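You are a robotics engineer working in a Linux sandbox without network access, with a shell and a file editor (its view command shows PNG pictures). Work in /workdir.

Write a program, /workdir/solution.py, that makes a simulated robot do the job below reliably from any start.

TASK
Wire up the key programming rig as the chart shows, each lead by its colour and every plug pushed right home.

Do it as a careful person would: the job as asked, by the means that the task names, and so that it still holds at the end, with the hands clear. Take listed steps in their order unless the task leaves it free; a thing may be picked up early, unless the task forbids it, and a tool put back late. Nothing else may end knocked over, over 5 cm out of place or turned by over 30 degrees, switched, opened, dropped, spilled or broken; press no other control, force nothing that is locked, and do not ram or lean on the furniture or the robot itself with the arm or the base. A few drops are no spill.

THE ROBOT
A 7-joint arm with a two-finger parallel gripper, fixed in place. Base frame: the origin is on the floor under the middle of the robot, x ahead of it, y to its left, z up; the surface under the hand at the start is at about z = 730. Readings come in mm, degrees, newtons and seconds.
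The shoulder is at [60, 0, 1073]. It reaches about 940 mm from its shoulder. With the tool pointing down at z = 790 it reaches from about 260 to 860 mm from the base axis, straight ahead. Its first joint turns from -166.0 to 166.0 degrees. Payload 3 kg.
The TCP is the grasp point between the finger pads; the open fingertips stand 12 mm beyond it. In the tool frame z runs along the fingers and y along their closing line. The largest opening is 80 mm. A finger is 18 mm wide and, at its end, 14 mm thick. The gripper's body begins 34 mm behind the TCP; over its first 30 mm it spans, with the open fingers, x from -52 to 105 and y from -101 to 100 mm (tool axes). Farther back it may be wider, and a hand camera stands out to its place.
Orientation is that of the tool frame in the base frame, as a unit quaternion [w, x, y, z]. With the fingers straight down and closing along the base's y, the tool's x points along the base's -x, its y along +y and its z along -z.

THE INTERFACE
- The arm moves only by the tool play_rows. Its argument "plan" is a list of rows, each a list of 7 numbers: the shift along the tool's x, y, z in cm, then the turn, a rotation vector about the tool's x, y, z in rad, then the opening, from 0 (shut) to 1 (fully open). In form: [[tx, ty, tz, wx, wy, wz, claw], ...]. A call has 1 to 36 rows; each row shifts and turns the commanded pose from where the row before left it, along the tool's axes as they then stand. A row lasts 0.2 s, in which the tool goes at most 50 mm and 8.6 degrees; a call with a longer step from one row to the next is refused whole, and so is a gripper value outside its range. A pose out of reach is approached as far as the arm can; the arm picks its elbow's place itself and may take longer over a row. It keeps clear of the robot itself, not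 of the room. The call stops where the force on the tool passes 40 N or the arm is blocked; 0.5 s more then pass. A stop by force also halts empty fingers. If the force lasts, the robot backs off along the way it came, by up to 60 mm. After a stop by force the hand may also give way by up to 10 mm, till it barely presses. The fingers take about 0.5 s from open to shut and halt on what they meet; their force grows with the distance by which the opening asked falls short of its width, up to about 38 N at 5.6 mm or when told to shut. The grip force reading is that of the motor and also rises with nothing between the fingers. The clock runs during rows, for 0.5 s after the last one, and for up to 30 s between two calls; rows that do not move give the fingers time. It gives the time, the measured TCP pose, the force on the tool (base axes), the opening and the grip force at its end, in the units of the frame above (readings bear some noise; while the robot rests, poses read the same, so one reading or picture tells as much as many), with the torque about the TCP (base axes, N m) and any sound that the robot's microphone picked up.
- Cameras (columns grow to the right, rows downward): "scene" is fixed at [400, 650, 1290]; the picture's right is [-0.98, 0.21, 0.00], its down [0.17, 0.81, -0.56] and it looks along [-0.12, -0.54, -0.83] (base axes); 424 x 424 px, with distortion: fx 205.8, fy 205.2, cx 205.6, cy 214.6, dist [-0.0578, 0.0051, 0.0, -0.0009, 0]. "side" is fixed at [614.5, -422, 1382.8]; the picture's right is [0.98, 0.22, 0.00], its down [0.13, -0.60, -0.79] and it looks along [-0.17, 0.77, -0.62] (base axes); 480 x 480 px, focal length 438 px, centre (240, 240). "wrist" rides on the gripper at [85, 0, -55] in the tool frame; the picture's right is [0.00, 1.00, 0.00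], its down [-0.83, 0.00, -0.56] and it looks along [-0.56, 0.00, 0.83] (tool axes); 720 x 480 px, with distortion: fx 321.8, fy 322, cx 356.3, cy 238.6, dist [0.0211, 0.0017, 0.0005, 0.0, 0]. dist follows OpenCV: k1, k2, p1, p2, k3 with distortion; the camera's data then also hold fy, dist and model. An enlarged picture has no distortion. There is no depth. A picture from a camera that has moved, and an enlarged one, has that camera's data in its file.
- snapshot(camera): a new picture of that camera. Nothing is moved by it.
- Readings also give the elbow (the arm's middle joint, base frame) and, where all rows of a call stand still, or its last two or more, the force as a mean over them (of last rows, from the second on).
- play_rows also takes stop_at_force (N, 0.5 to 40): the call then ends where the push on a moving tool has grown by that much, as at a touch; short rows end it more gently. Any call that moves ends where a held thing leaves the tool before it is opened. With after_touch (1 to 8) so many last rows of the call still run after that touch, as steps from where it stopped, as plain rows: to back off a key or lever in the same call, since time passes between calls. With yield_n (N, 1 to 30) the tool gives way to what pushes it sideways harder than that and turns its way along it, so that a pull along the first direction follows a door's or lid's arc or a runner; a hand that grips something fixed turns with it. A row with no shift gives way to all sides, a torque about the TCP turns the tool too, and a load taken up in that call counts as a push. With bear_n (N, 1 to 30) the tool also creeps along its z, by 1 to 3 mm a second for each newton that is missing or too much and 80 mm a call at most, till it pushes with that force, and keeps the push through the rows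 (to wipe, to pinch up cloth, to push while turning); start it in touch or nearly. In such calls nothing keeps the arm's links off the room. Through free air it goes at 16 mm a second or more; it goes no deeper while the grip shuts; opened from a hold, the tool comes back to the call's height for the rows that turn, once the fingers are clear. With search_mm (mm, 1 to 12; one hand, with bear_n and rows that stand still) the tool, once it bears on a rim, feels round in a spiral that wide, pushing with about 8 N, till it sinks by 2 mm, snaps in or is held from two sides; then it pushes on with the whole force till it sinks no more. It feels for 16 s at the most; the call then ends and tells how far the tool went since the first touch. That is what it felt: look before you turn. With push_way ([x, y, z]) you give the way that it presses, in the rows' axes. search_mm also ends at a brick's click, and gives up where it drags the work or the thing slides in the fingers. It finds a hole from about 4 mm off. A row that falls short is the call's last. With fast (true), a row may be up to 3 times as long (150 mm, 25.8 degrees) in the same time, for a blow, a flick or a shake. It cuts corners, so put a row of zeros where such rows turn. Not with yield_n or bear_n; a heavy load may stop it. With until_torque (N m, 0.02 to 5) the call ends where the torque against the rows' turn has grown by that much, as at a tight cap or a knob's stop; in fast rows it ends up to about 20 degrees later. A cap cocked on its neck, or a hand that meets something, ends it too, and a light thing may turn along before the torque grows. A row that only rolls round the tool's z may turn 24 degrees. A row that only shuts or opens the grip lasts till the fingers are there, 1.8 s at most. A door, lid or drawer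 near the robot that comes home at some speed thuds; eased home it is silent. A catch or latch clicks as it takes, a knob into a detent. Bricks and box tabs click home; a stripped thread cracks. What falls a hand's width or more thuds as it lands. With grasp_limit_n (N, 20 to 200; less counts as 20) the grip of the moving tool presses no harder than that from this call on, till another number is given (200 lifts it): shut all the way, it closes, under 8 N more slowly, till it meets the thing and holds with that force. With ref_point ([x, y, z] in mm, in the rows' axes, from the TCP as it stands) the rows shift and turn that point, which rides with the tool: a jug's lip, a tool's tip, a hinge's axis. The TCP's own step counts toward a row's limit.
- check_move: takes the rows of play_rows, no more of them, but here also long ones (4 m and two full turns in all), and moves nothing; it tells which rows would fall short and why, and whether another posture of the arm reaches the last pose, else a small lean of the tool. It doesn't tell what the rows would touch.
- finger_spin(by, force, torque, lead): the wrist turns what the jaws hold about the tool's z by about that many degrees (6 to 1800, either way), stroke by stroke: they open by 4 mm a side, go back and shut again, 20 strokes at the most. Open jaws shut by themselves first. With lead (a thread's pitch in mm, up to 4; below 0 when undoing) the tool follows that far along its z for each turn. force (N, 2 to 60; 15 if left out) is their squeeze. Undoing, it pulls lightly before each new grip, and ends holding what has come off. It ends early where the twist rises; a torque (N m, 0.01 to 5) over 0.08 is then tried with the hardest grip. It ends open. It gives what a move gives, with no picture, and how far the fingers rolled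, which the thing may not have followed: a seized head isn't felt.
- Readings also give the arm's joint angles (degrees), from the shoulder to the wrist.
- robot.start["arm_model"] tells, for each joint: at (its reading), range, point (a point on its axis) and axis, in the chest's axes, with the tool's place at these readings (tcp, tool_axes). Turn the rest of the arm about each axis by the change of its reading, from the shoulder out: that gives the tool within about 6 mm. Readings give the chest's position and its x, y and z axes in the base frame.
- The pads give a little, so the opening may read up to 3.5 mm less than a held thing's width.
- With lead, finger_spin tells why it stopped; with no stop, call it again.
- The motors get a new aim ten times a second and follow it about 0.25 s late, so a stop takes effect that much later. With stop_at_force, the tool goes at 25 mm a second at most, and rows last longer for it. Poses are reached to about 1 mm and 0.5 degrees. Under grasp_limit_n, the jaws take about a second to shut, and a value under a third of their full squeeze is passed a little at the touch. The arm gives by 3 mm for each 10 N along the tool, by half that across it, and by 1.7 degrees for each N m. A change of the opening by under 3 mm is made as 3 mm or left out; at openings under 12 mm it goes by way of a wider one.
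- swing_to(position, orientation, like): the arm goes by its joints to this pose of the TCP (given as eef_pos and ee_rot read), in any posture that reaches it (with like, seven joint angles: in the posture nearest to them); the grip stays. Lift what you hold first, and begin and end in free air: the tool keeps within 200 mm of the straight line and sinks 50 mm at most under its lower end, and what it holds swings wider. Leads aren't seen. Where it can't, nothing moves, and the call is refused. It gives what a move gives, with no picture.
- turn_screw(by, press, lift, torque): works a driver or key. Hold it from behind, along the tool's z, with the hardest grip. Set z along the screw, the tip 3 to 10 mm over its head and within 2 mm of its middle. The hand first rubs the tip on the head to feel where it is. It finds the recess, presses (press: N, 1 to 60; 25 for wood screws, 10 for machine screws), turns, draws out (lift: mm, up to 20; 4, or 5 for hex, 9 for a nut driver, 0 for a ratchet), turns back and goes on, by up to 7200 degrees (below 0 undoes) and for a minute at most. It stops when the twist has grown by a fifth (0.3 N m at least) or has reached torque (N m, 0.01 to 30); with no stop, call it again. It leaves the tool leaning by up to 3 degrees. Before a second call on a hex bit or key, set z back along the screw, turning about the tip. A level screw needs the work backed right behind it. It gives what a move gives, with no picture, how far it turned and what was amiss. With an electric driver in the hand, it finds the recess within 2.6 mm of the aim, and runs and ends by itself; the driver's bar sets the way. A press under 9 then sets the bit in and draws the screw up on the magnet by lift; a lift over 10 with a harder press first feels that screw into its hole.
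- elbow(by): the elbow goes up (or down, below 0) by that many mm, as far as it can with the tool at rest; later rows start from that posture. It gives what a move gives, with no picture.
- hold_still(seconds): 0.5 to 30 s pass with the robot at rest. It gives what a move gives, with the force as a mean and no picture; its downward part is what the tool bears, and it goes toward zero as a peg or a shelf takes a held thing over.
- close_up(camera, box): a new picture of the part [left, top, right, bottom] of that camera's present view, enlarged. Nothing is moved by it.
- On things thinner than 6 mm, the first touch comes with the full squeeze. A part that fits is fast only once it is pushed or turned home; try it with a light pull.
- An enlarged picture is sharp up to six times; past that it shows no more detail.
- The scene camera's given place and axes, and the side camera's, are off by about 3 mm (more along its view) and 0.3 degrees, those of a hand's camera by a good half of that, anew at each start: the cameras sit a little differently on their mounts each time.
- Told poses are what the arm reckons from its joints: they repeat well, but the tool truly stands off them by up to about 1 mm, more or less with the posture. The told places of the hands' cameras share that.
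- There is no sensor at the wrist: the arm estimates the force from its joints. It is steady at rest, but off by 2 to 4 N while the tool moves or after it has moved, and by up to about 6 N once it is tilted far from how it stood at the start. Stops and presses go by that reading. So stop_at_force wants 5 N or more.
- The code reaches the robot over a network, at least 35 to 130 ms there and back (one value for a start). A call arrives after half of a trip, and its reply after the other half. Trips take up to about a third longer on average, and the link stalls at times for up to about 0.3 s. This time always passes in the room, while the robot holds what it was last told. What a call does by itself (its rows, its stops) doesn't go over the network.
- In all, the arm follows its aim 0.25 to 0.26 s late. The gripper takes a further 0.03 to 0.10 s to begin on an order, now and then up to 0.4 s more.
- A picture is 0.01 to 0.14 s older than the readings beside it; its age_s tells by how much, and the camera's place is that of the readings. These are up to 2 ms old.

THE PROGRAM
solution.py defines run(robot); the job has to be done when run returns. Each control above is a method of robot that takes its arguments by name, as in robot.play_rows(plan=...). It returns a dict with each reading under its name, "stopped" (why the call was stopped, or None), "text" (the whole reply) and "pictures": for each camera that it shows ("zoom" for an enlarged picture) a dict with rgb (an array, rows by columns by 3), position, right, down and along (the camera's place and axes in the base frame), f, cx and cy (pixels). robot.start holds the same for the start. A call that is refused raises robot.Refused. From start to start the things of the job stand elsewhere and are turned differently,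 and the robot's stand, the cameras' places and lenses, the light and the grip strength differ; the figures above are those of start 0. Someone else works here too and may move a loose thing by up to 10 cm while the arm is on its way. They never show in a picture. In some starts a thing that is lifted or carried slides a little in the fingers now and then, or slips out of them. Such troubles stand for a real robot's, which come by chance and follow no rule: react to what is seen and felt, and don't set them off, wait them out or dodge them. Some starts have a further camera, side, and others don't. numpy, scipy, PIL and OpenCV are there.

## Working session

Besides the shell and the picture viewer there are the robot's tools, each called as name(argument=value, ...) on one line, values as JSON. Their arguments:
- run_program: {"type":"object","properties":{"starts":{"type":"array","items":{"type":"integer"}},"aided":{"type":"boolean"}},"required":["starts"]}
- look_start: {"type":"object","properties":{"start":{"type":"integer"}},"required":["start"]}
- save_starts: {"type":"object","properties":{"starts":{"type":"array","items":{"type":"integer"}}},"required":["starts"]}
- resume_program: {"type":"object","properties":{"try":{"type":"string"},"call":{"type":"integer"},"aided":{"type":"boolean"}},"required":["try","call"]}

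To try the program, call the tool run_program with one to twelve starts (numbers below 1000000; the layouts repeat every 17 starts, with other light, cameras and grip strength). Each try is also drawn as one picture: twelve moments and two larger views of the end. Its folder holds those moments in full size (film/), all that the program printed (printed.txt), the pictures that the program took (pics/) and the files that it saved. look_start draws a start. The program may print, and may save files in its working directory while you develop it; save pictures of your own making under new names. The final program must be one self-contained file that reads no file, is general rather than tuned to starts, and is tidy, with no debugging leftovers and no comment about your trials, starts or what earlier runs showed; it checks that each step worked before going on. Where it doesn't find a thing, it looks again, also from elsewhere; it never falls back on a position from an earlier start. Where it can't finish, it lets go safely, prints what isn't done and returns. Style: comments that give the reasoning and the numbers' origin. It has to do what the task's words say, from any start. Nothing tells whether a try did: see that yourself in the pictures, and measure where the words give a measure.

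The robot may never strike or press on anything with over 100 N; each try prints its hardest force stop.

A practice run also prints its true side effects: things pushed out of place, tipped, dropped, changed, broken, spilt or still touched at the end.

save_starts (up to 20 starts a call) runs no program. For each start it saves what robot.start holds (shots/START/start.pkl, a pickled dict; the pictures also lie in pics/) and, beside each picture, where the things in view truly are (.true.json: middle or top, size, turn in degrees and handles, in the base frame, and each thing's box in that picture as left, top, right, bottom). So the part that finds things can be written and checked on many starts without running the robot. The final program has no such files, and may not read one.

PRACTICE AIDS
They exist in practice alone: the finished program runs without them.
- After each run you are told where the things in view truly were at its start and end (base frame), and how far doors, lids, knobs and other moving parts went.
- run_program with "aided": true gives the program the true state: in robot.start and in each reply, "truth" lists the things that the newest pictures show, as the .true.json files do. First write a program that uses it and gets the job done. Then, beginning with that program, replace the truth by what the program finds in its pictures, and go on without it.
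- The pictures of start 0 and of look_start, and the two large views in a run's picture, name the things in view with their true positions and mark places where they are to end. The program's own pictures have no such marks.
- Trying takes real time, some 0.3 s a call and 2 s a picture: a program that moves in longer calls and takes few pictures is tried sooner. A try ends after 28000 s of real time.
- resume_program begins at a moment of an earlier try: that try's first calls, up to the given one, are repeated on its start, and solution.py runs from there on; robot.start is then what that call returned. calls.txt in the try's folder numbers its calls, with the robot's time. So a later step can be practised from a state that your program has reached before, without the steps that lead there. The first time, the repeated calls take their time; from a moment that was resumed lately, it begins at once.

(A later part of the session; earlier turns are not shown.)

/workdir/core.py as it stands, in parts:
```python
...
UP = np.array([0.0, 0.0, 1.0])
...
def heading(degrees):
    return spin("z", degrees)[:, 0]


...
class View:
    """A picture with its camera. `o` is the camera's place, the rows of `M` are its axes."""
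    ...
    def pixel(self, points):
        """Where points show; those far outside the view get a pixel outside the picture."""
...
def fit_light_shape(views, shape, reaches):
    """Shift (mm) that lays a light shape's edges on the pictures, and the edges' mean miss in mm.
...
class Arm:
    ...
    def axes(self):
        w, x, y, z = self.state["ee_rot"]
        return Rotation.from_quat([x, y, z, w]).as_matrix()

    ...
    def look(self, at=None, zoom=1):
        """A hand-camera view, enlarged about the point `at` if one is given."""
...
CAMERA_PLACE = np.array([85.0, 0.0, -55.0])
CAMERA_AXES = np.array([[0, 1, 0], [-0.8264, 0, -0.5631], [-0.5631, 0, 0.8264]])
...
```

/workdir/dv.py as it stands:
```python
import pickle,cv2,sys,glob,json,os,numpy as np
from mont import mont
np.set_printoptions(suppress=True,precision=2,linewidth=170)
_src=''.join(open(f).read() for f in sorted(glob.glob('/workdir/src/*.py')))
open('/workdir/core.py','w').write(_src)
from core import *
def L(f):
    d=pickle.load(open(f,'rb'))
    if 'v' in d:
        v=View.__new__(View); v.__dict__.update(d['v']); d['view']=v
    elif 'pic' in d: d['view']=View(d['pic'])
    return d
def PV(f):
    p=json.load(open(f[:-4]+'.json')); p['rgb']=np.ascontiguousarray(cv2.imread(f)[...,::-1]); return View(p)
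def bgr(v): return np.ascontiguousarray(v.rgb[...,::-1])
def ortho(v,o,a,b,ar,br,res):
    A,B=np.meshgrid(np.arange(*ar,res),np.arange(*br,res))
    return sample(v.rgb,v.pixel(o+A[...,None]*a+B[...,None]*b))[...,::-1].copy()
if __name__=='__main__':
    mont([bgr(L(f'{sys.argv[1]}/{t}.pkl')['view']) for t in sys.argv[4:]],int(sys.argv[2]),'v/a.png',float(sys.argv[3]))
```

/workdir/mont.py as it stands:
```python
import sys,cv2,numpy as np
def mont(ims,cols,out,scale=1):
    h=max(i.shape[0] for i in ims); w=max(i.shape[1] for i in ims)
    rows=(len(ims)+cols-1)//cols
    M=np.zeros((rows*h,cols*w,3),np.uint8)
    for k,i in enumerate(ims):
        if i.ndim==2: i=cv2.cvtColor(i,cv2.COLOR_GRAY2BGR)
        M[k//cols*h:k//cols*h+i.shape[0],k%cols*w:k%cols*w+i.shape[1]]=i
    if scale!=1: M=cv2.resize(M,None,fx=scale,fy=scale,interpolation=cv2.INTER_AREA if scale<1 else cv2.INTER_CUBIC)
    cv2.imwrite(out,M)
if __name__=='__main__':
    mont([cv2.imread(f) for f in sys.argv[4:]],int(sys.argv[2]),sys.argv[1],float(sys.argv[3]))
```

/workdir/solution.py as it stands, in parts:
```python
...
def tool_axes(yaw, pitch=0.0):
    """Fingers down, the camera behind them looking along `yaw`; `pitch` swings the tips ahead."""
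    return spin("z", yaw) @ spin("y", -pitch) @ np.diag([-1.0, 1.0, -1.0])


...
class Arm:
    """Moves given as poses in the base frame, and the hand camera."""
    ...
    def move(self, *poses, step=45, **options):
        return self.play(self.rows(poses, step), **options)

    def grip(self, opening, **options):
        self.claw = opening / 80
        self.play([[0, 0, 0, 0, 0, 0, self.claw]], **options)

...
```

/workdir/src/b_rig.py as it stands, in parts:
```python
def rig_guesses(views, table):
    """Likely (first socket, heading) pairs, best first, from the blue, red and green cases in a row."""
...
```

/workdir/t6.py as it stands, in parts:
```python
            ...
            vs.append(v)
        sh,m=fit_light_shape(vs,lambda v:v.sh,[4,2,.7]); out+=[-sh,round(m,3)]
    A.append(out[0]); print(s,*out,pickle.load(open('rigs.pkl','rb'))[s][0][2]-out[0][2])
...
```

View /workdir/v/a.png

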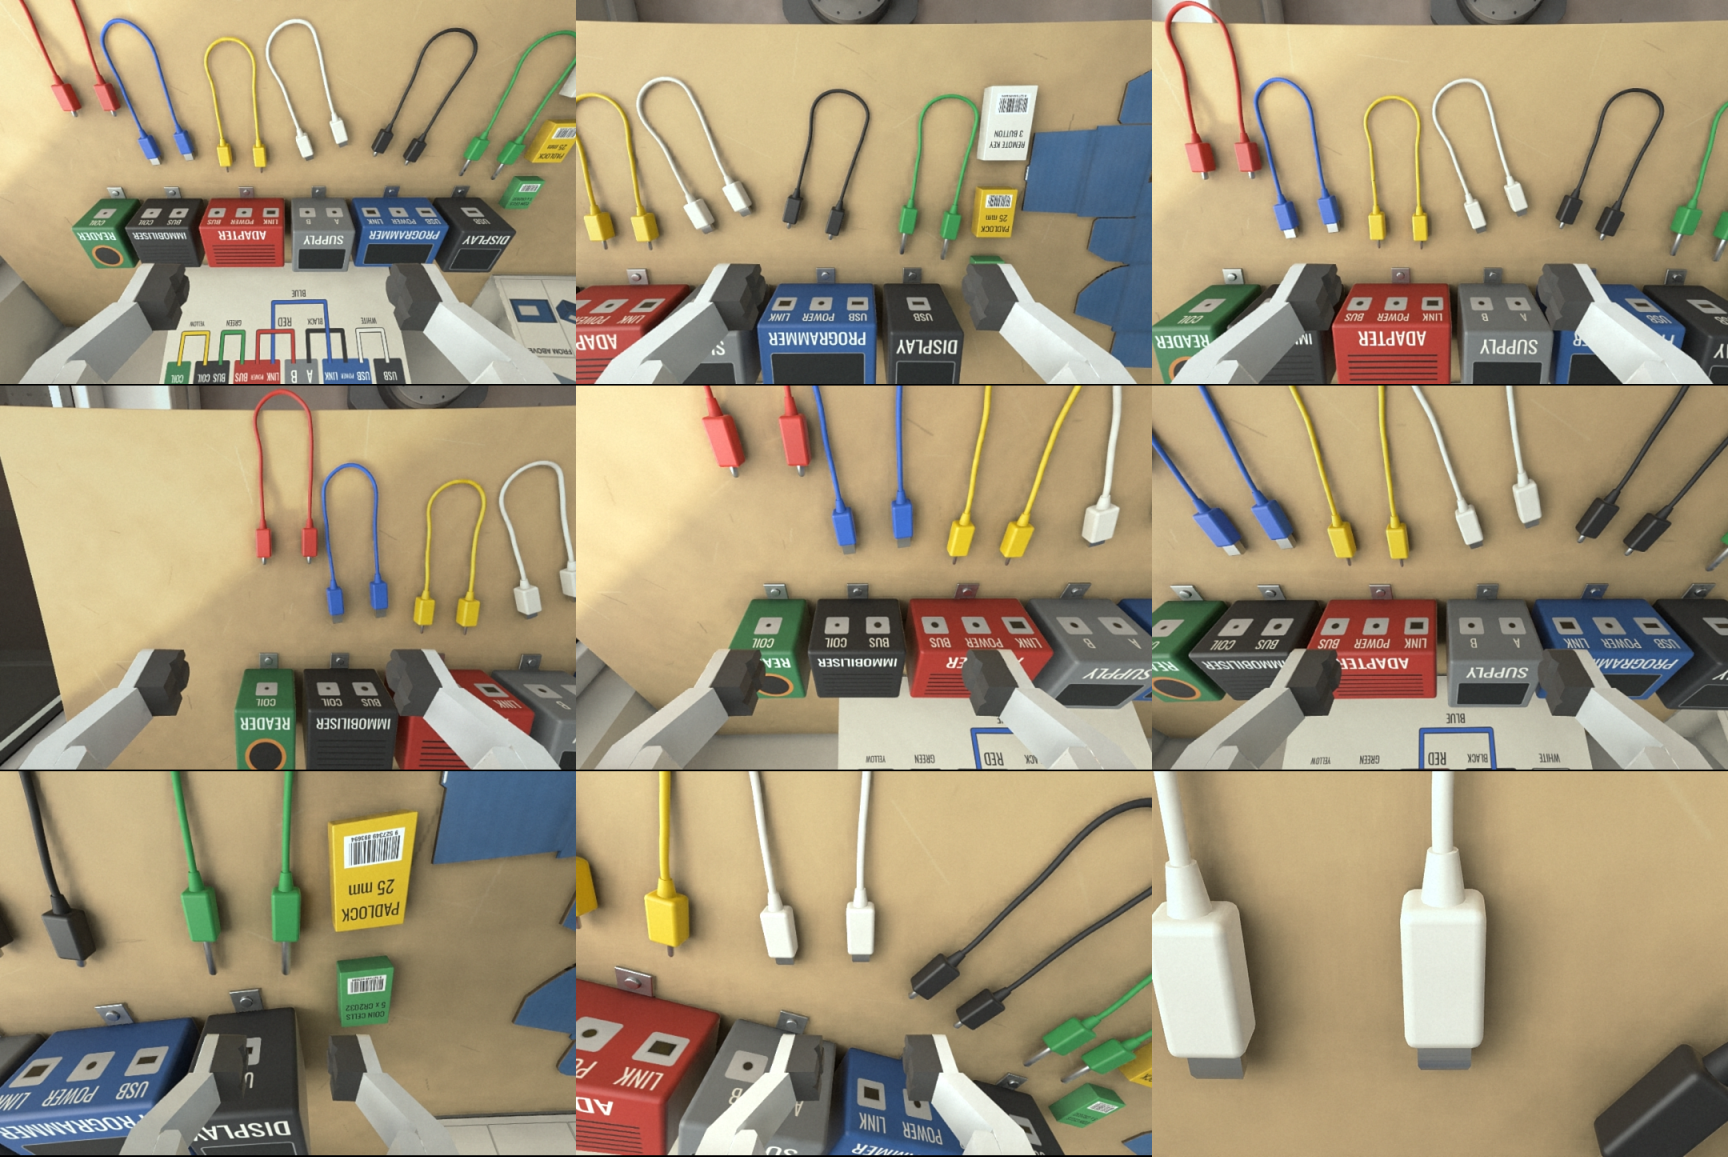

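View /workdir/start0/pics/000_side.png

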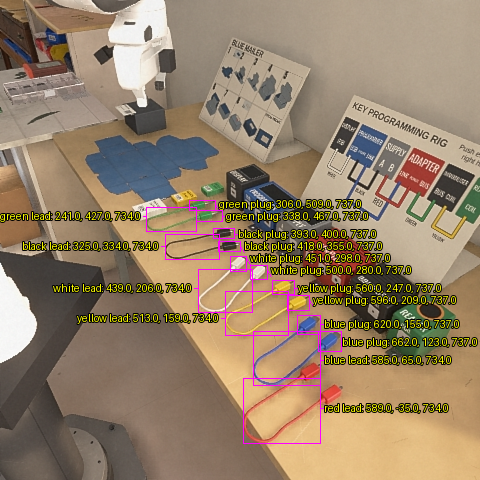

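```bash
cd /workdir && ls runs/004_start0 && python3 - <<'E'
from dv import *
ims=[bgr(L(f'runs/004_start0/{t}.pkl')['view']) for t in ['a3z','a4z','a5z']]+[bgr(L(f'runs/008_start0/nearz{i}.pkl')['view']) for i in (0,1,3)]
mont(ims,3,'v/a.png',.9)
E
```

```text
a0.pkl
a1.pkl
a2.pkl
a3.pkl
a3z.pkl
a4.pkl
a4z.pkl
a5.pkl
a5z.pkl
calls.txt
film
film.png
pics
printed.txt
s0.pkl
s1.pkl
s2.pkl
s3.pkl
s4.pkl
s5.pkl
solution.py
t0.pkl
t1.pkl
t2.pkl
t3.pkl
t4.pkl
t5.pkl
```

View /workdir/v/a.png

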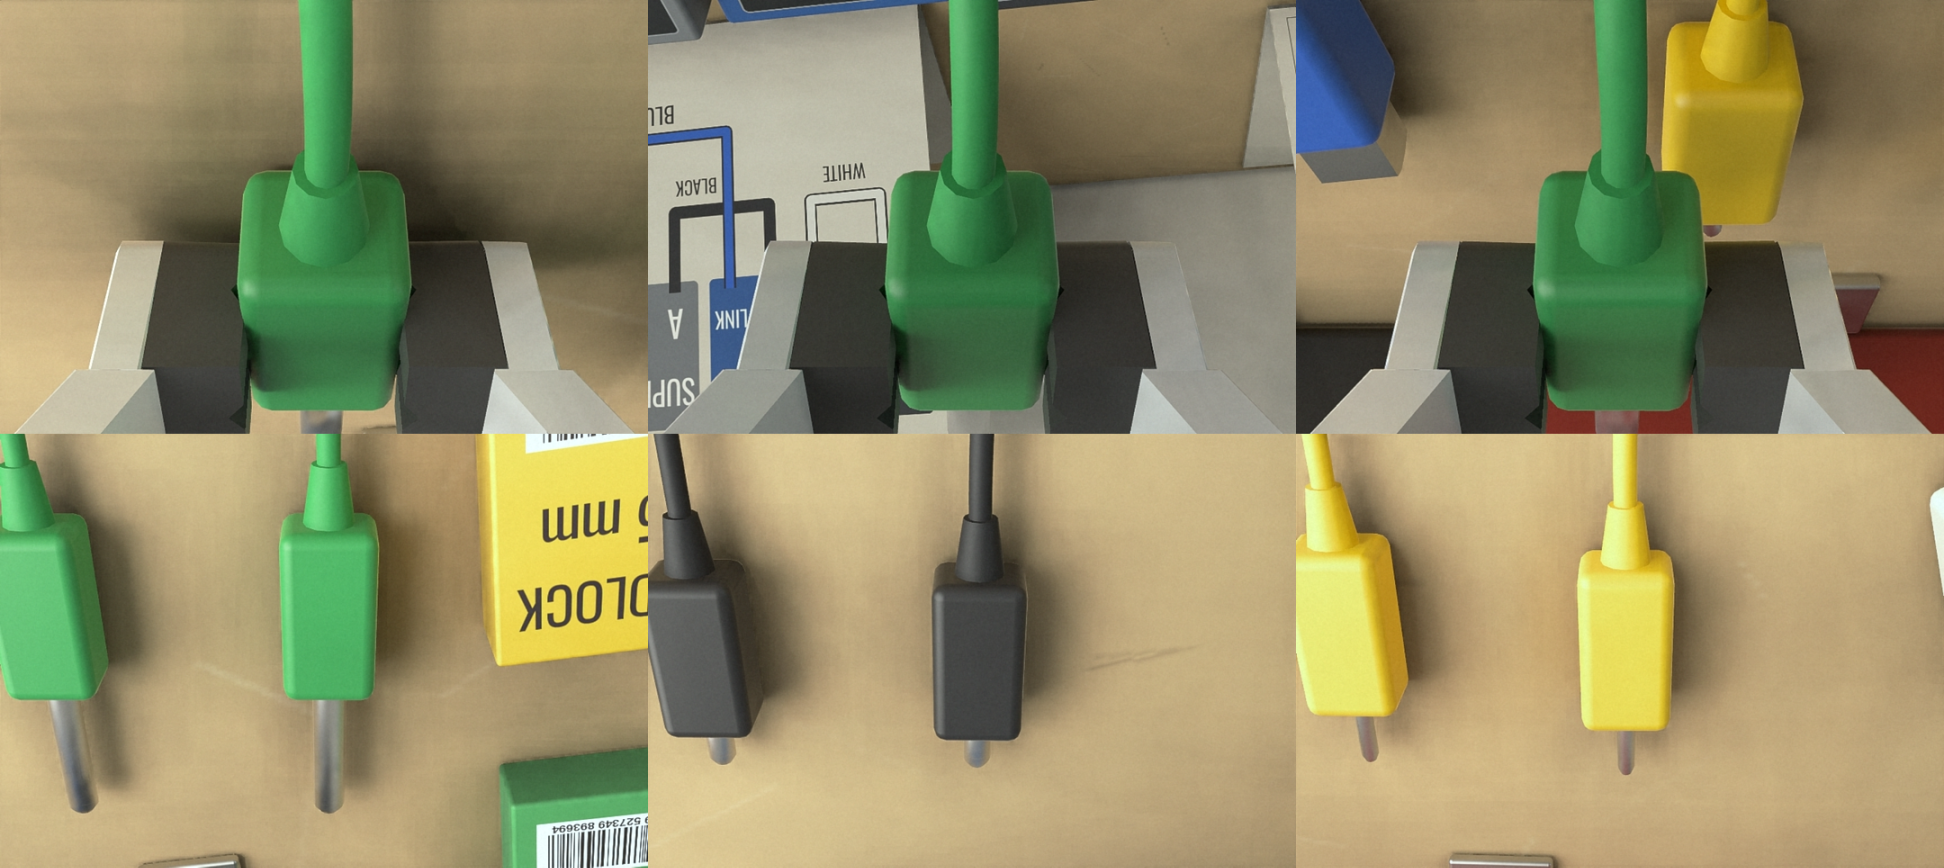

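```bash
cd /workdir && cat > t7.py <<'E'
from dv import *
def fing(o,sg,x0=8.75,y0=8.3,y1=8.3,z0=-6):
    y=sg*(o/2+y0); yy=sg*(o/2+y1)
    e=[[[x0,y,z],[x0,y,z+4]] for z in(-4.5,0)]+[[[x,yy,z0],[x-4,yy,z0]] for x in (7,2.5)]
    ins=[[x0,y+3*sg,0]]*2+[[4,yy+3*sg,z0-3]]*2
    return np.array(e,float),np.array(ins,float)
ims=[]
for s in (0,5,9):
    for t in ['f80_-1','f80_1']:
        d=L(f'runs/008_start{s}/{t}.pkl'); v=d['view']; v.o=CAMERA_PLACE.copy(); v.M=CAMERA_AXES.copy()
        e,i=fing(d['state']['opening'],int(t[4:])); im=bgr(v)
        for a in v.pixel(e): cv2.line(im,tuple(a[0].astype(int)),tuple(a[1].astype(int)),(0,0,255),1)
        ims.append(im)
mont(ims,2,'v/a.png',.8)
E
python3 t7.py; python3 t6.py
```

```text
0 [-2.11 -1.03  0.27] 0.016 [-4.9  -0.92 -0.36] 0.201 [-0.76 -0.95 -1.01] 0.092 772.8004362342846
1 [-1.9  -0.45 -0.35] 0.017 [-5.08 -0.4  -0.82] 0.211 [-0.23 -0.43 -1.41] 0.096 772.2047196167559
2 [-1.64 -1.88  1.26] 0.037 [-4.61 -1.78  1.04] 0.225 [-0.3  -1.87 -1.29] 0.168 771.9681989837005
3 [-1.15 -1.15  1.1 ] 0.011 [-4.53 -1.09  0.88] 0.213 [ 0.57 -1.16 -1.79] 0.167 772.0784760676021
4 [-2.38  0.38 -0.38] 0.009 [-5.47  0.42 -0.93] 0.213 [-0.95  0.43 -3.72] 0.102 772.5454551496215
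5 [ 0.86  1.73 -1.53] 0.512 [-7.57 -1.6   1.85] 0.235 [-3.53 -1.69  1.33] 0.259 774.7037403519024
6 [-3.07  0.01  0.55] 0.031 [-6.27 -0.    0.17] 0.209 [-1.86  0.01 -1.75] 0.204 772.3310007693611
7 [ 1.65  1.4  -3.51] 0.037 [-1.64  1.34 -3.71] 0.215 [ 2.89  1.42 -6.62] 0.089 772.6612686501575
8 [-3.68 -1.45  2.41] 0.017 [-6.69 -1.37  2.12] 0.218 [-2.33 -1.46  1.23] 0.261 771.8654588382778
9 [ 2.58 -2.23 -0.56] 0.509 [-5.71  1.24  2.59] 0.229 [-1.15  1.31  2.05] 0.254 775.5840619290949
10 [-1.64 -0.81 -0.7 ] 0.015 [-4.55 -0.76 -1.28] 0.196 [-0.4  -0.79 -1.8 ] 0.108 771.7619646246105
11 [-2.51  0.99  0.06] 0.036 [-5.48  1.   -0.23] 0.203 [-0.95  1.08 -1.3 ] 0.259 772.9953668867716
[-1.25 -0.37 -0.11] [1.85 1.23 1.43]
```

View /workdir/v/a.png

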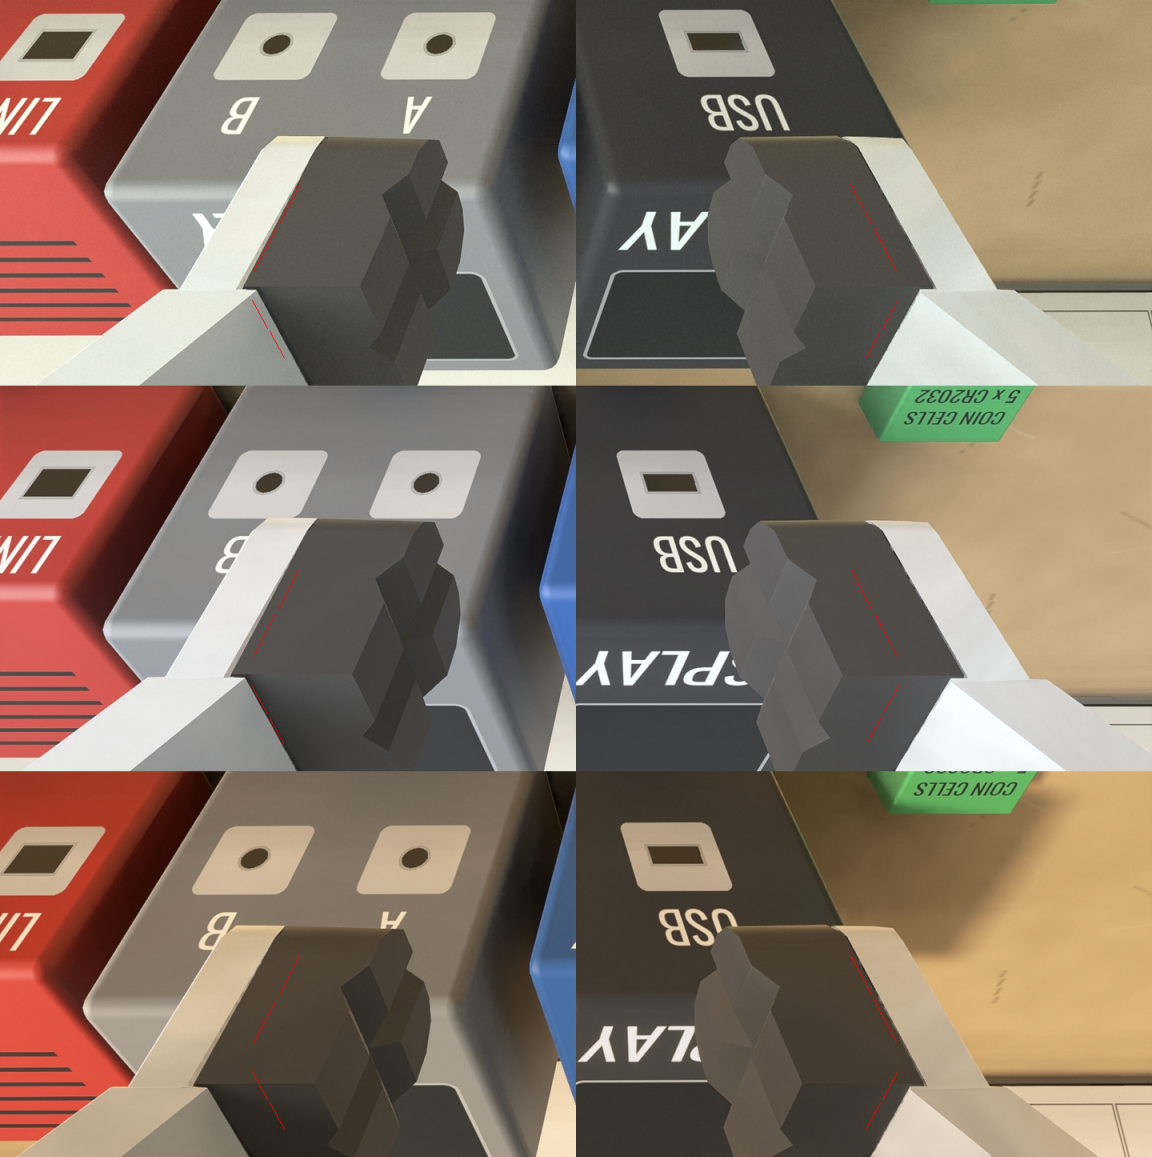

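```bash
cd /workdir && sed -i 's/\[4,2,.7\]/[7,2,.7]/' t6.py && python3 t6.py | awk '{print $1,$2,$3,$4,$5,$6,$7,$NF}' && cat >> src/b_rig.py <<'E'


# The rig's sockets from left to right: mm along its front, measured from the first.
SOCKETS = np.array([0, 70, 112, 154, 210.4, 252.4, 308.9, 350.9, 392.9, 452.1, 494.1, 565.2])
SOCKET_HEIGHT = 42.4


class Rig:
    """The rig's frame: `u` along its front from the first socket, `d` out from it, `h` over the table."""

    def __init__(self, origin, yaw):
        self.origin, self.yaw = origin, yaw
        self.along, self.into = heading(yaw - 90), heading(yaw)

    def point(self, u, d, h):
        return self.origin + np.multiply.outer(u, self.along) - np.multiply.outer(d, self.into) + np.multiply.outer(h, UP)

    def local(self, points):
        return (points - self.origin) @ np.array([self.along, -self.into, UP]).T


def plate_pixels(view):
    """Middles of the socket plates: light convex patches with one dark hole in the centre."""
    light, middles = view.rgb.min(2), []
    for level in range(50, 230, 10):
        outlines, tree = cv2.findContours((light > level).astype(np.uint8), cv2.RETR_CCOMP, cv2.CHAIN_APPROX_NONE)
        for outline, (_, _, child, parent) in zip(outlines, [] if tree is None else tree[0]):
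            if parent >= 0 or child < 0 or tree[0][child][0] >= 0:
                continue
            plate, hole = cv2.moments(outline), cv2.moments(outlines[child])
            area = plate["m00"]
            if area < 150 or not 0.02 < hole["m00"] / area < 0.4 or area < 0.93 * cv2.contourArea(cv2.convexHull(outline)):
                continue
            centre, middle = (np.array([m["m10"], m["m01"]]) / m["m00"] for m in (plate, hole))
            if np.linalg.norm(centre - middle) < 0.08 * np.sqrt(area):
                middles.append(middle)
    middles, result = np.array(middles).reshape(-1, 2), []
    while len(middles):
        same = np.linalg.norm(middles - middles[0], axis=1) < 4
        result.append(middles[same].mean(0))
        middles = middles[~same]
    return np.array(result).reshape(-1, 2)


def fit_rig(views, guess):
    """The rig whose sockets lie on the sight lines to the plates, or None if too few do."""
    lines = [(view.o, ray) for view in views for pixel in plate_pixels(view) for ray in view.rays(pixel)]
    if len(lines) < 12:
        return None
    eyes, rays = np.array(lines).transpose(1, 0, 2)

    def gaps(x):
        to = Rig(x[:3], x[3]).point(SOCKETS, 0, SOCKET_HEIGHT)[None] - eyes[:, None]
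        across = np.cross(to, rays[:, None])
        return across[np.arange(len(eyes)), np.linalg.norm(across, axis=2).argmin(1)]

    # The guess may be 20 mm and some degrees off, which is half the sockets' pitch: try several starts.
    starts = [np.r_[Rig(guess.point(282 + u, d, 0), guess.yaw + turn).point(-282, 0, 0), guess.yaw + turn]
              for u in range(-40, 41, 8) for d in range(-40, 41, 10) for turn in range(-9, 10, 3)]
    starts.sort(key=lambda x: np.minimum(np.linalg.norm(gaps(x), axis=1), 12).sum())
    fits = [least_squares(lambda x: gaps(x).ravel(), x, loss="cauchy", f_scale=1.5) for x in starts[:6]]
    best = min(fits, key=lambda fit: fit.cost).x
    return Rig(best[:3], best[3]) if np.sum(np.linalg.norm(gaps(best), axis=1) < 2.5) >= 12 else None


def pad_edges(side, opening):
    """Where a dark pad meets its white finger, in the tool frame, and points on the white side."""
    y = side * (opening / 2 + 8.3)
    ends = [[[8.75, y, z], [8.75, y, z + 4]] for z in (-4.5, 0)] + [[[x, y, -6], [x - 4, y, -6]] for x in (7, 2.5)]
    return np.array(ends, float), np.array([[8.75, y + 3 * side, 0]] * 2 + [[4, y + 3 * side, -9]] * 2, float)


def calibrate(arm):
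    """Finds how the hand camera sits on its mount from its view of the open fingers."""
    arm.mount_error = np.zeros(3)
    shapes = {}
    for side in (-1, 1):
        view = arm.look(arm.place + arm.axes @ [9, side * 49, 3], 4)
        view.o, view.M = CAMERA_PLACE, CAMERA_AXES @ arm.axes.T @ view.M.T @ view.M @ arm.axes if False else view.M @ arm.axes
        shapes[view] = pad_edges(side, arm.state["opening"])
    shift, miss = fit_light_shape(list(shapes), shapes.get, [7, 2, 0.7])
    if miss < 0.2:
        arm.mount_error = -shift
    return miss < 0.2
E
python3 - <<'E'
from dv import *
import time
R=pickle.load(open('rigs.pkl','rb'))
for s in range(12):
    st=pickle.load(open(f'shots/{s}/start.pkl','rb'))
    sc,o,yaw=rig_guesses([View(p) for p in st['pictures'].values()],730)[0]
    vs=[L(f'runs/008_start{s}/rig{i}.pkl')['view'] for i in range(3)]
    t=time.time(); r=fit_rig(vs,Rig(o,yaw)); print(s,r.origin+42.4*UP-R[s][0],round(r.yaw-R[s][1],2),round(time.time()-t,1))
d=L('runs/008_start0/f80_1.pkl'); v=d['view']; print(v.K,v.M@d['R'],(v.o-d['pos'])@d['R'])
E
```

```text
0 [-2.11 -1.03 0.27] 0.016 [-4.9 -0.92 772.8004479100825
1 [-1.9 -0.45 -0.35] 0.017 [-5.08 -0.4 772.2046892813478
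2 [-1.64 -1.88 1.26] 0.037 [-4.62 -1.78 771.9682211451164
3 [-1.15 -1.15 1.1 ] 0.011 [-4.53 772.0784898933506
4 [-2.38 0.38 -0.38] 0.009 [-5.47 0.42 772.5454520946932
5 [-4.37 -1.71 1.96] 0.029 [-7.57 -1.6 771.2087102798718
6 [-3.07 0.01 0.55] 0.031 [-6.27 -0. 772.3309644309276
7 [ 1.65 1.4 -3.51] 0.037 [-1.64 772.6615773852783
8 [-3.68 -1.45 2.42] 0.017 [-6.69 -1.37 771.8649260916218
9 [-2.79 1.26 2.98] 0.061 [-5.71 1.24 772.0467268000076
10 [-1.64 -0.81 -0.7 ] 0.015 [-4.55 771.7619642772272
11 [-2.51 0.99 0.06] 0.036 [-5.48 1. 772.9953301299417
[-2.13 -0.37 0.47] [1.44 1.11 1.64]  1.64]
0 [ 0.06  0.07 -0.04] -0.01 0.4
1 [ 0.18  0.26 -0.06] -0.06 0.3
2 [ 0.04  0.   -0.04] 0.01 0.4
3 [0.44 0.7  0.01] -0.16 0.3
4 [-0.08 -0.1   0.11] -0.0 0.4
5 [-0.34 -0.44  0.26] 0.04 0.3
6 [ 0.17  0.25 -0.03] -0.06 0.4
7 [ 0.2   0.24 -0.06] -0.05 0.3
8 [ 0.04  0.02 -0.18] 0.04 0.4
9 [0.25 0.37 0.07] -0.12 0.3
10 [-0.07 -0.11  0.06] 0.01 0.3
11 [ 0.14  0.23 -0.1 ] -0.03 0.5
[[1298.7    0.  -339.8]
 [   0.  1298.7 -191.8]
 [   0.     0.     1. ]] [[ 0.    1.    0.  ]
 [-0.83  0.   -0.56]
 [-0.56 -0.    0.83]] [ 85.87   0.08 -54.99]
```

```bash
cd /workdir && python3 - <<'E'
import re
s=open('src/b_rig.py').read()
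s=s.replace("view.o, view.M = CAMERA_PLACE, CAMERA_AXES @ arm.axes.T @ view.M.T @ view.M @ arm.axes if False else view.M @ arm.axes","view.o, view.M = CAMERA_PLACE, CAMERA_AXES")
s=s.replace("arm.mount_error = -shift\n","arm.mount_error = -shift - [-2.1, 0, 0.5]\n")
open('src/b_rig.py','w').write(s)
E
cat > dev.py <<'E'


import pickle as _pk, time as _tm
_log=open('log.txt','a')
def log(*a):
    print(*[np.round(x,2) if isinstance(x,(np.ndarray,float)) else x for x in a],file=_log,flush=True)
np.set_printoptions(suppress=True,linewidth=200)
def dump(tag,view,arm,**k):
    _pk.dump(dict(v=dict(view.__dict__),pos=arm.place,R=arm.axes,mount=arm.mount_error,state={a:b for a,b in arm.state.items() if a!='pictures'},**k),open(f'{tag}.pkl','wb'))
def extra(s):
    return [l for l in s['text'].split('\n') if l.split(':')[0] not in ('time','eef_pos','ee_rot','force','torque','opening','grip_force','joint angles','elbow','chest position','chest axes') and not l.startswith('joints allow')]
def rep(arm,tag=''):
    s=arm.state
    log(tag,'t',s['time'],'e',np.round(arm.place-arm.aim,1),'F',s['force'],'T',s['torque'],'o',s['opening'],s['grip_force'],'j',s['joint angles'],extra(s))
def survey(robot):
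    arm=Arm(robot)
    s,o,yaw=rig_guesses([View(p) for p in robot.start['pictures'].values()],730)[0]
    g=Rig(o,yaw); vs=[]
    for k in [100,282,465]:
        arm.move((arm.aim,arm.aim_axes),(g.point(k,120,170),tool_axes(yaw,5)))
        if k==100: log('cal',calibrate(arm),arm.mount_error)
        vs.append(arm.look())
    rig=fit_rig(vs,g); log(rig.origin,rig.yaw)
    return arm,rig
TIP=dict(white=9,blue=13,black=10,red=10,yellow=14,green=30)
def true_plugs(robot,col):
    out=[]
    for t in robot.start['truth']:
        if t['name']==col+' plug':
            y=t['yaw']+90; out.append((np.array(t['centre'])-(TIP[col]-12)/2*heading(y),y))
    return out
E
cat > e2.py <<'E'
def run(robot):
    arm,rig=survey(robot)
    c,y=min(true_plugs(robot,'white'),key=lambda p:rig.local(p[0])[0]); log(c,y)
    c[2]=737.5
    A=tool_axes(y,10); g=c+10.5*UP-2*heading(y)
    arm.claw=34/80
    arm.move((g+80*UP,A)); dump('pre',arm.look(c,3),arm)
    arm.move((g+15*UP,A)); arm.move((g,A),step=5); rep(arm,'down')
    held=(c-arm.place)@arm.axes; log('held',held)
    arm.grip(0); rep(arm,'grip'); dump('h0',arm.look(arm.place+arm.axes@held,4),arm)
    arm.move((g+40*UP,A),step=15); rep(arm,'up'); dump('h1',arm.look(arm.place+arm.axes@held,4),arm)
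    A=tool_axes(rig.yaw,10)
    def tcp(u,d,h): return rig.point(u,d+15+9,SOCKET_HEIGHT+h)-A@held
    arm.move((tcp(0,70,60),A),(tcp(0,35,0),A),step=25); rep(arm,'front'); dump('s0',arm.look(),arm); dump('s0z',arm.look(rig.point(0,0,SOCKET_HEIGHT),5),arm); dump('h2',arm.look(arm.place+arm.axes@held,4),arm)
    arm.move((tcp(0,5,0),A),step=10); rep(arm,'near')
    for d in np.arange(3,-16,-1.0):
        ok=arm.move((tcp(0,d,0),A),(tcp(0,d,0),A),(tcp(0,d,0),A))
        f=arm.force; log('d',d,'at',rig.local(arm.place)-rig.local(tcp(0,0,0)),'F',np.array([f@rig.along,-f@rig.into,f[2]]),arm.state['torque'],extra(arm.state))
        if not ok or -f@rig.into>30: break
    dump('in',arm.look(),arm); dump('inz',arm.look(arm.place+arm.axes@held,3),arm)
    arm.grip(26); arm.move((arm.aim+60*UP,A),step=15); rep(arm,'off'); dump('after',arm.look(),arm); dump('afterz',arm.look(rig.point(0,15,SOCKET_HEIGHT),3),arm)
E
cat src/*.py dev.py e2.py > solution.py
```

```text
(no output)
```

run_program(starts=[0], aided=true)

```text
start 0: the program ran to its end; ended at 47 s after 46 calls; force stops 0; side effects: none; picture: runs/009_start0/film.png
truly, at the start (base frame, mm): green lead middle [241.0, 427.0, 734.0]; green plug middle [306.0, 509.0, 737.0], turned -53.0 degrees; green plug middle [338.0, 467.0, 737.0], turned -53.0 degrees; black lead middle [325.0, 334.0, 734.0]; black plug middle [393.0, 400.0, 737.0], turned -61.0 degrees; black plug middle [418.0, 355.0, 737.0], turned -61.0 degrees; white lead middle [439.0, 206.0, 734.0]; white plug middle [451.0, 298.0, 737.0], turned -23.0 degrees; white plug middle [500.0, 280.0, 737.0], turned -24.0 degrees; yellow lead middle [513.0, 159.0, 734.0]; yellow plug middle [560.0, 247.0, 737.0], turned -43.0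 degrees; yellow plug middle [596.0, 209.0, 737.0], turned -44.0 degrees; blue lead middle [585.0, 65.0, 734.0]; blue plug middle [620.0, 155.0, 737.0], turned -37.0 degrees; blue plug middle [662.0, 123.0, 737.0], turned -37.0 degrees; red lead middle [589.0, -35.0, 734.0]
truly, at the end (base frame, mm): green lead middle [241.0, 427.0, 734.0]; green plug middle [306.0, 509.0, 737.0], turned -53.0 degrees; green plug middle [338.0, 467.0, 737.0], turned -53.0 degrees; black lead middle [323.0, 337.0, 733.0]; black plug middle [393.0, 400.0, 737.0], turned -61.0 degrees; black plug middle [417.0, 355.0, 737.0], turned -68.0 degrees; white lead middle [305.0, 416.0, 748.0]; white plug middle [374.0, 519.0, 772.0], turned -45.0 degrees; white plug middle [383.0, 322.0, 742.0], turned -120.0 degrees; yellow lead middle [513.0, 159.0, 734.0]; yellow plug middle [560.0, 247.0, 737.0], turned -43.0 degrees; yellow plug middle [596.0, 209.0, 737.0], turned -44.0 degrees; blue lead middle [585.0, 65.0, 734.0]; blue plug middle [620.0, 155.0, 737.0], turned -37.0 degrees; blue plug middle [662.0, 123.0, 737.0], turned -37.0 degrees; red lead middle [589.0, -35.0, 734.0]
```

```bash
cd /workdir && cat runs/009_start0/log.txt && python3 dv.py runs/009_start0 3 0.8 h0 h2 s0 s0z in inz after afterz
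```

```text
cal True [-0.01 -1.03 -0.23]
[385.17 530.38 730.62] 45.1
[451.59 299.38 737.  ] 67.0
down t 12.3 e [ 0.9 -0.7  0.4] F [-1.0, 0.7, 2.6] T [-0.3, -0.03, -0.04] o 34.2 0.1 j [34.8, 30.2, 6.0, 138.6, 33.1, 3.0, -60.0] []
held [-0.4   1.09 11.14]
grip t 14.1 e [-0.1 -0.5  0.6] F [-1.2, 1.8, 2.0] T [-0.37, -0.02, -0.05] o 16.1 37.7 j [34.9, 30.2, 6.1, 138.7, 33.1, 2.9, -60.0] ['mean force: [-1.05, 0.88, 2.44]']
up t 15.4 e [-0.6 -0.2  0.1] F [-1.1, 0.5, -0.7] T [-0.2, -0.06, -0.19] o 16.1 38.4 j [38.9, 23.1, 1.6, 141.3, 30.3, 7.8, -56.4] []
front t 18.6 e [-0.8 -0.5 -0.6] F [0.4, -1.0, -0.2] T [0.11, 0.1, -0.01] o 16.1 37.9 j [79.2, 31.8, -15.6, 128.7, 22.9, 11.9, -0.9] []
near t 20.2 e [-0.2 -0.4  0.2] F [-0.7, -1.1, 0.7] T [-0.09, -0.08, -0.02] o 16.1 37.9 j [77.9, 34.7, -16.0, 122.8, 21.9, 15.2, -0.7] []
d 3.0 at [-0.14  3.48  0.17] F [-1.06  0.92  0.6 ] [-0.2, -0.17, -0.03] ['mean force: [-1.47, 0.19, 0.68]']
d 2.0 at [0.21 1.99 0.17] F [-0.78  1.34  0.5 ] [-0.19, -0.18, -0.05] ['mean force: [-1.44, -0.31, 0.45]']
d 1.0 at [0.21 1.99 0.17] F [-0.85  1.41  0.4 ] [-0.2, -0.18, -0.05] ['mean force: [-1.51, -0.37, 0.48]']
d 0.0 at [0.36 0.72 0.17] F [-0.92  1.91  1.5 ] [-0.14, -0.18, -0.07] ['mean force: [-2.01, -0.63, 1.45]']
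d -1.0 at [ 0.08 -0.13 -0.13] F [-0.36  2.05  1.7 ] [-0.05, -0.16, -0.06] ['mean force: [-1.79, -1.17, 1.78]']
d -2.0 at [ 0.15 -1.61 -0.63] F [-0.15  3.11  0.6 ] [0.0, -0.19, 0.01] ['mean force: [-2.4, -1.94, 0.92]']
d -3.0 at [ 0.01 -2.46 -0.53] F [0.56 3.25 0.8 ] [0.03, -0.2, -0.02] ['mean force: [-2.02, -2.78, 0.86]']
d -4.0 at [ 0.01 -3.17 -0.53] F [-0.58  5.51  1.3 ] [0.03, -0.2, -0.01] ['mean force: [-4.15, -3.54, 1.37]']
d -5.0 at [-0.13 -3.45 -0.73] F [-0.44  6.65  1.7 ] [0.02, -0.2, -0.02] ['mean force: [-4.94, -4.46, 1.71]']
d -6.0 at [-0.27 -4.3  -0.63] F [-0.72  7.07  2.4 ] [-0.02, -0.23, -0.07] ['mean force: [-5.45, -4.87, 2.53]']
d -7.0 at [-0.34 -4.51 -0.53] F [-1.22 10.11  3.2 ] [-0.05, -0.22, -0.07] ['mean force: [-7.95, -6.33, 3.3]']
d -8.0 at [-0.34 -4.51 -0.53] F [-1.01 10.89  3.5 ] [-0.04, -0.23, -0.08] ['mean force: [-8.39, -6.98, 3.5]']
d -9.0 at [-0.55 -5.15 -0.53] F [-1.93 12.37  3.9 ] [-0.05, -0.22, -0.03] ['mean force: [-10.07, -7.48, 3.93]']
d -10.0 at [-0.55 -5.57 -0.53] F [-1.51 14.63  4.3 ] [-0.03, -0.23, -0.04] ['mean force: [-11.24, -9.1, 4.26]']
d -11.0 at [-0.76 -6.64 -0.63] F [-0.8  13.79  4.5 ] [-0.09, -0.19, -0.08] ['mean force: [-10.28, -9.3, 4.41]']
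d -12.0 at [-0.76 -6.64 -0.63] F [-0.45 16.55  5.3 ] [-0.1, -0.17, -0.08] ['mean force: [-11.99, -11.47, 5.33]']
d -13.0 at [-0.54 -8.97 -0.43] F [-1.15 13.01  3.1 ] [-0.1, -0.14, -0.09] ['mean force: [-11.79, -10.66, 4.21]']
d -14.0 at [-0.4  -9.82 -0.43] F [-1.65 14.21  3.4 ] [-0.1, -0.15, -0.05] ['mean force: [-11.16, -8.88, 3.49]', 'heard: snap']
d -15.0 at [-0.47 -9.89 -0.43] F [-0.31 17.54  4.5 ] [-0.12, -0.13, -0.09] ['mean force: [-12.68, -12.24, 4.51]']
off t 47.0 e [-0.3  0.2 -0.7] F [-0.7, -0.6, 0.6] T [-0.04, 0.12, -0.13] o 26.0 0.1 j [79.9, 29.1, -19.9, 120.7, 17.4, 23.0, 2.6] []
```

View /workdir/v/a.png

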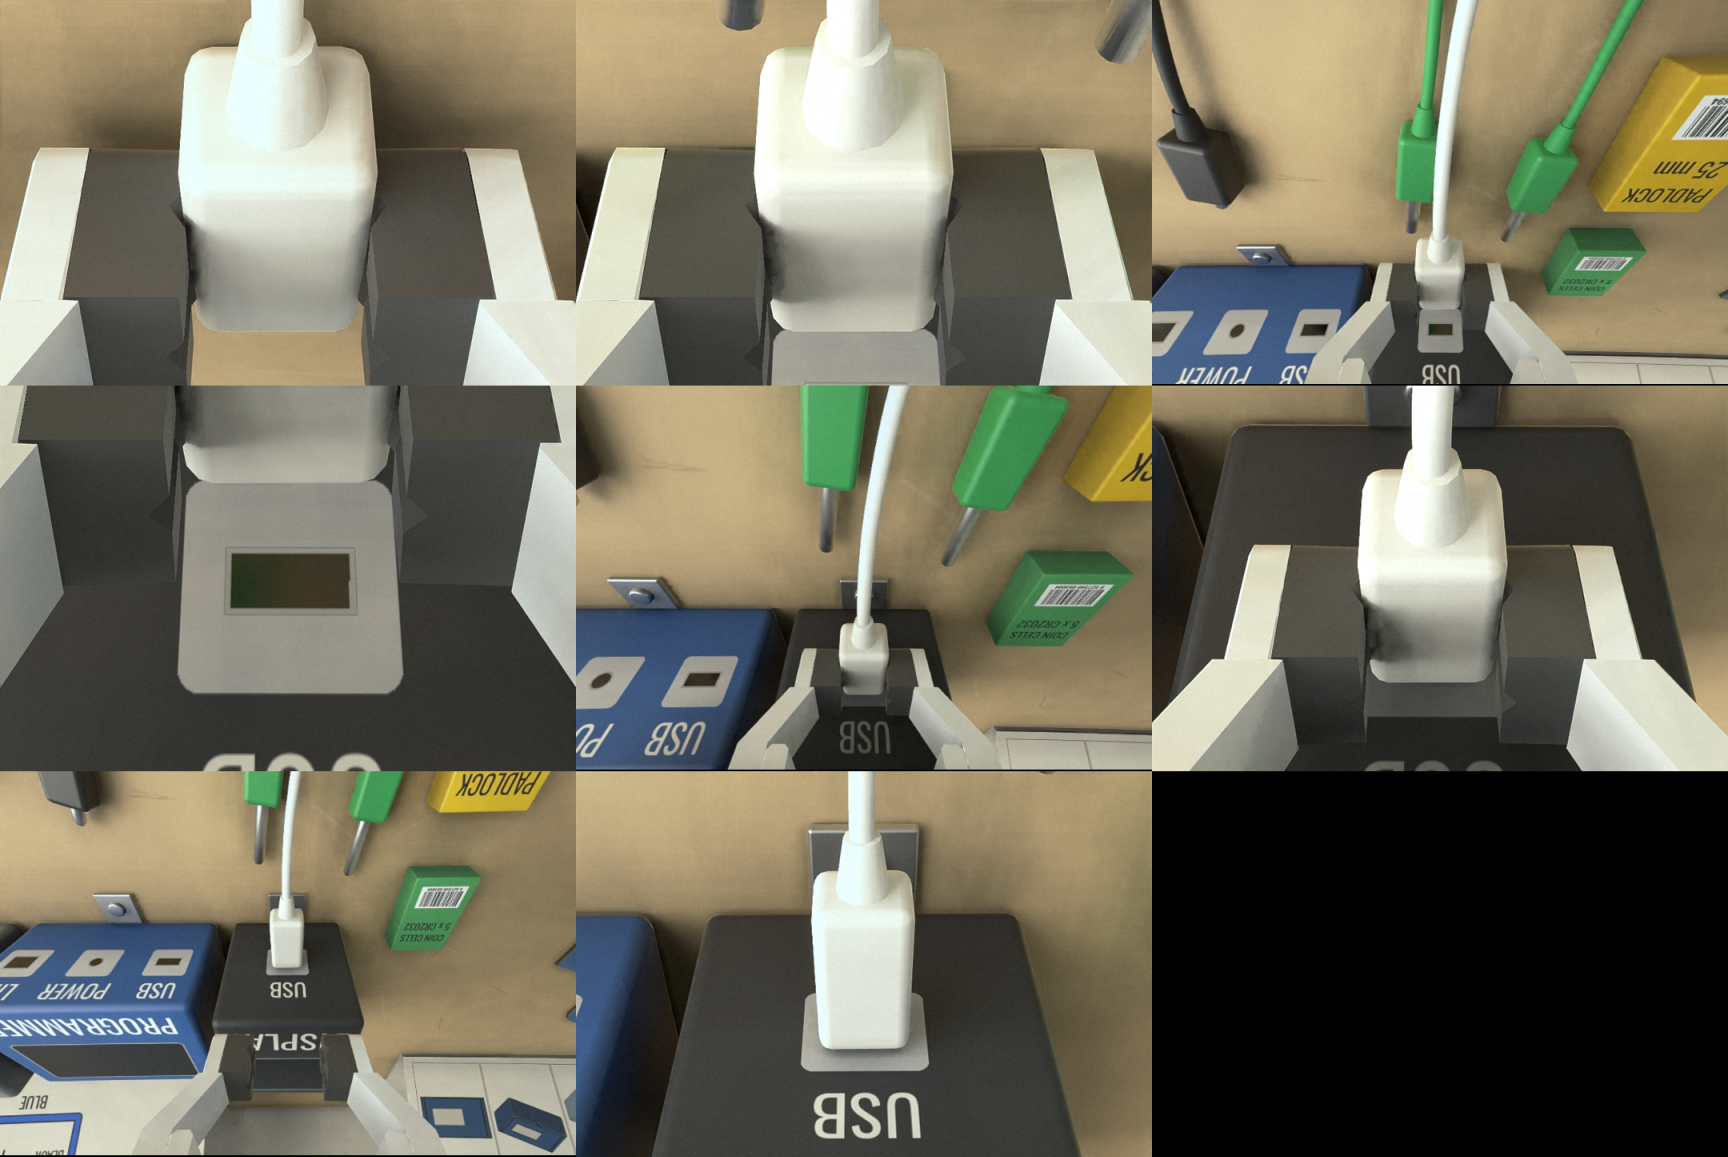

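```bash
cd /workdir && cat > e3.py <<'E'
def run(robot):
    arm,rig=survey(robot)
    for col,k in [('yellow',10),('blue',6),('white',1)]:
        c,y=min(true_plugs(robot,col),key=lambda p:rig.local(p[0])[0]); log(col,c,y)
        c[2]=737.5
        A=tool_axes(y,10); g=c+10.5*UP-2*heading(y)
        arm.claw=34/80
        arm.move((arm.aim+40*UP,arm.aim_axes),(g+80*UP,A))
        arm.move((g+15*UP,A)); arm.move((g,A),step=5); rep(arm,'down')
        held=(c-arm.place)@arm.axes; held[1]=0; log('held',held)
        arm.grip(0); rep(arm,'grip')
        arm.move((g+60*UP,A),step=15); dump(f'{col}_h',arm.look(arm.place+arm.axes@held,4),arm)
        A=tool_axes(rig.yaw,10)
        def tcp(u,d,h): return rig.point(SOCKETS[k]+u,d+15+TIP[col],SOCKET_HEIGHT+h)-A@held
        arm.move((tcp(0,70,60),A),(tcp(0,35,0),A),step=25); rep(arm,'front'); dump(f'{col}_s',arm.look(rig.point(SOCKETS[k],0,SOCKET_HEIGHT),5),arm); dump(f'{col}_h2',arm.look(arm.place+arm.axes@held,4),arm)
        for du,dh in [(0,0),(1.5,0),(3,0),(-1.5,0),(-3,0),(0,1.5),(0,3),(0,-1.5),(0,-3),(4.5,0),(0,-4.5)]:
            arm.move((tcp(du,8,dh),A),(tcp(du,3,dh),A),step=6); p0=rig.local(arm.place)-rig.local(tcp(0,0,0))
            ok=arm.move((tcp(du,-5,dh),A),step=3)
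            f=arm.force; log(col,du,dh,'from',p0,'at',rig.local(arm.place)-rig.local(tcp(0,0,0)),'F',np.array([f@rig.along,-f@rig.into,f[2]]),extra(arm.state))
            arm.move((tcp(du,8,dh),A),step=6)
        dump(f'{col}_h3',arm.look(arm.place+arm.axes@held,4),arm)
        arm.move((tcp(0,8,0),A),(tcp(0,3,0),A),step=6)
        for d in np.arange(-2,-TIP[col]-12,-2.0):
            ok=arm.move((tcp(0,d,0),A))
            f=arm.force; log('d',d,'at',rig.local(arm.place)-rig.local(tcp(0,0,0)),'F',np.array([f@rig.along,-f@rig.into,f[2]]),extra(arm.state))
            if not ok or -f@rig.into>30: break
        arm.move((tcp(0,-TIP[col]-1,0),A))
        arm.grip(26); arm.move((arm.aim+60*UP,A),step=15); dump(f'{col}_after',arm.look(),arm)
E
cat src/*.py dev.py e3.py > solution.py
```

```text
(no output)
```

run_program(starts=[0], aided=true)

```text
start 0: the program ran to its end; ended at 193 s after 183 calls; force stops 0; side effects: none; picture: runs/010_start0/film.png
truly, at the start (base frame, mm): green lead middle [241.0, 427.0, 734.0]; green plug middle [306.0, 509.0, 737.0], turned -53.0 degrees; green plug middle [338.0, 467.0, 737.0], turned -53.0 degrees; black lead middle [325.0, 334.0, 734.0]; black plug middle [393.0, 400.0, 737.0], turned -61.0 degrees; black plug middle [418.0, 355.0, 737.0], turned -61.0 degrees; white lead middle [439.0, 206.0, 734.0]; white plug middle [451.0, 298.0, 737.0], turned -23.0 degrees; white plug middle [500.0, 280.0, 737.0], turned -24.0 degrees; yellow lead middle [513.0, 159.0, 734.0]; yellow plug middle [560.0, 247.0, 737.0], turned -43.0 degrees; yellow plug middle [596.0, 209.0, 737.0], turned -44.0 degrees; blue lead middle [585.0, 65.0, 734.0]; blue plug middle [620.0, 155.0, 737.0], turned -37.0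 degrees; blue plug middle [662.0, 123.0, 737.0], turned -37.0 degrees; red lead middle [589.0, -35.0, 734.0]
truly, at the end (base frame, mm): green lead middle [241.0, 427.0, 734.0]; green plug middle [306.0, 509.0, 737.0], turned -53.0 degrees; green plug middle [338.0, 467.0, 737.0], turned -53.0 degrees; black lead middle [325.0, 334.0, 734.0]; black plug middle [393.0, 400.0, 737.0], turned -61.0 degrees; black plug middle [418.0, 355.0, 737.0], turned -61.0 degrees; white lead middle [366.0, 358.0, 736.0]; white plug middle [414.0, 464.0, 737.0], turned -40.0 degrees; white plug middle [472.0, 306.0, 737.0], turned -101.0 degrees; yellow lead middle [585.0, 124.0, 768.0]; yellow plug middle [726.0, 172.0, 772.0], turned -45.0 degrees; yellow plug middle [440.0, 99.0, 738.0], turned 137.0 degrees; blue lead middle [534.0, 188.0, 734.0]; blue plug middle [585.0, 292.0, 737.0], turned -43.0 degrees; blue plug middle [642.0, 143.0, 737.0], turned -98.0 degrees; red lead middle [589.0, -35.0, 734.0]
```

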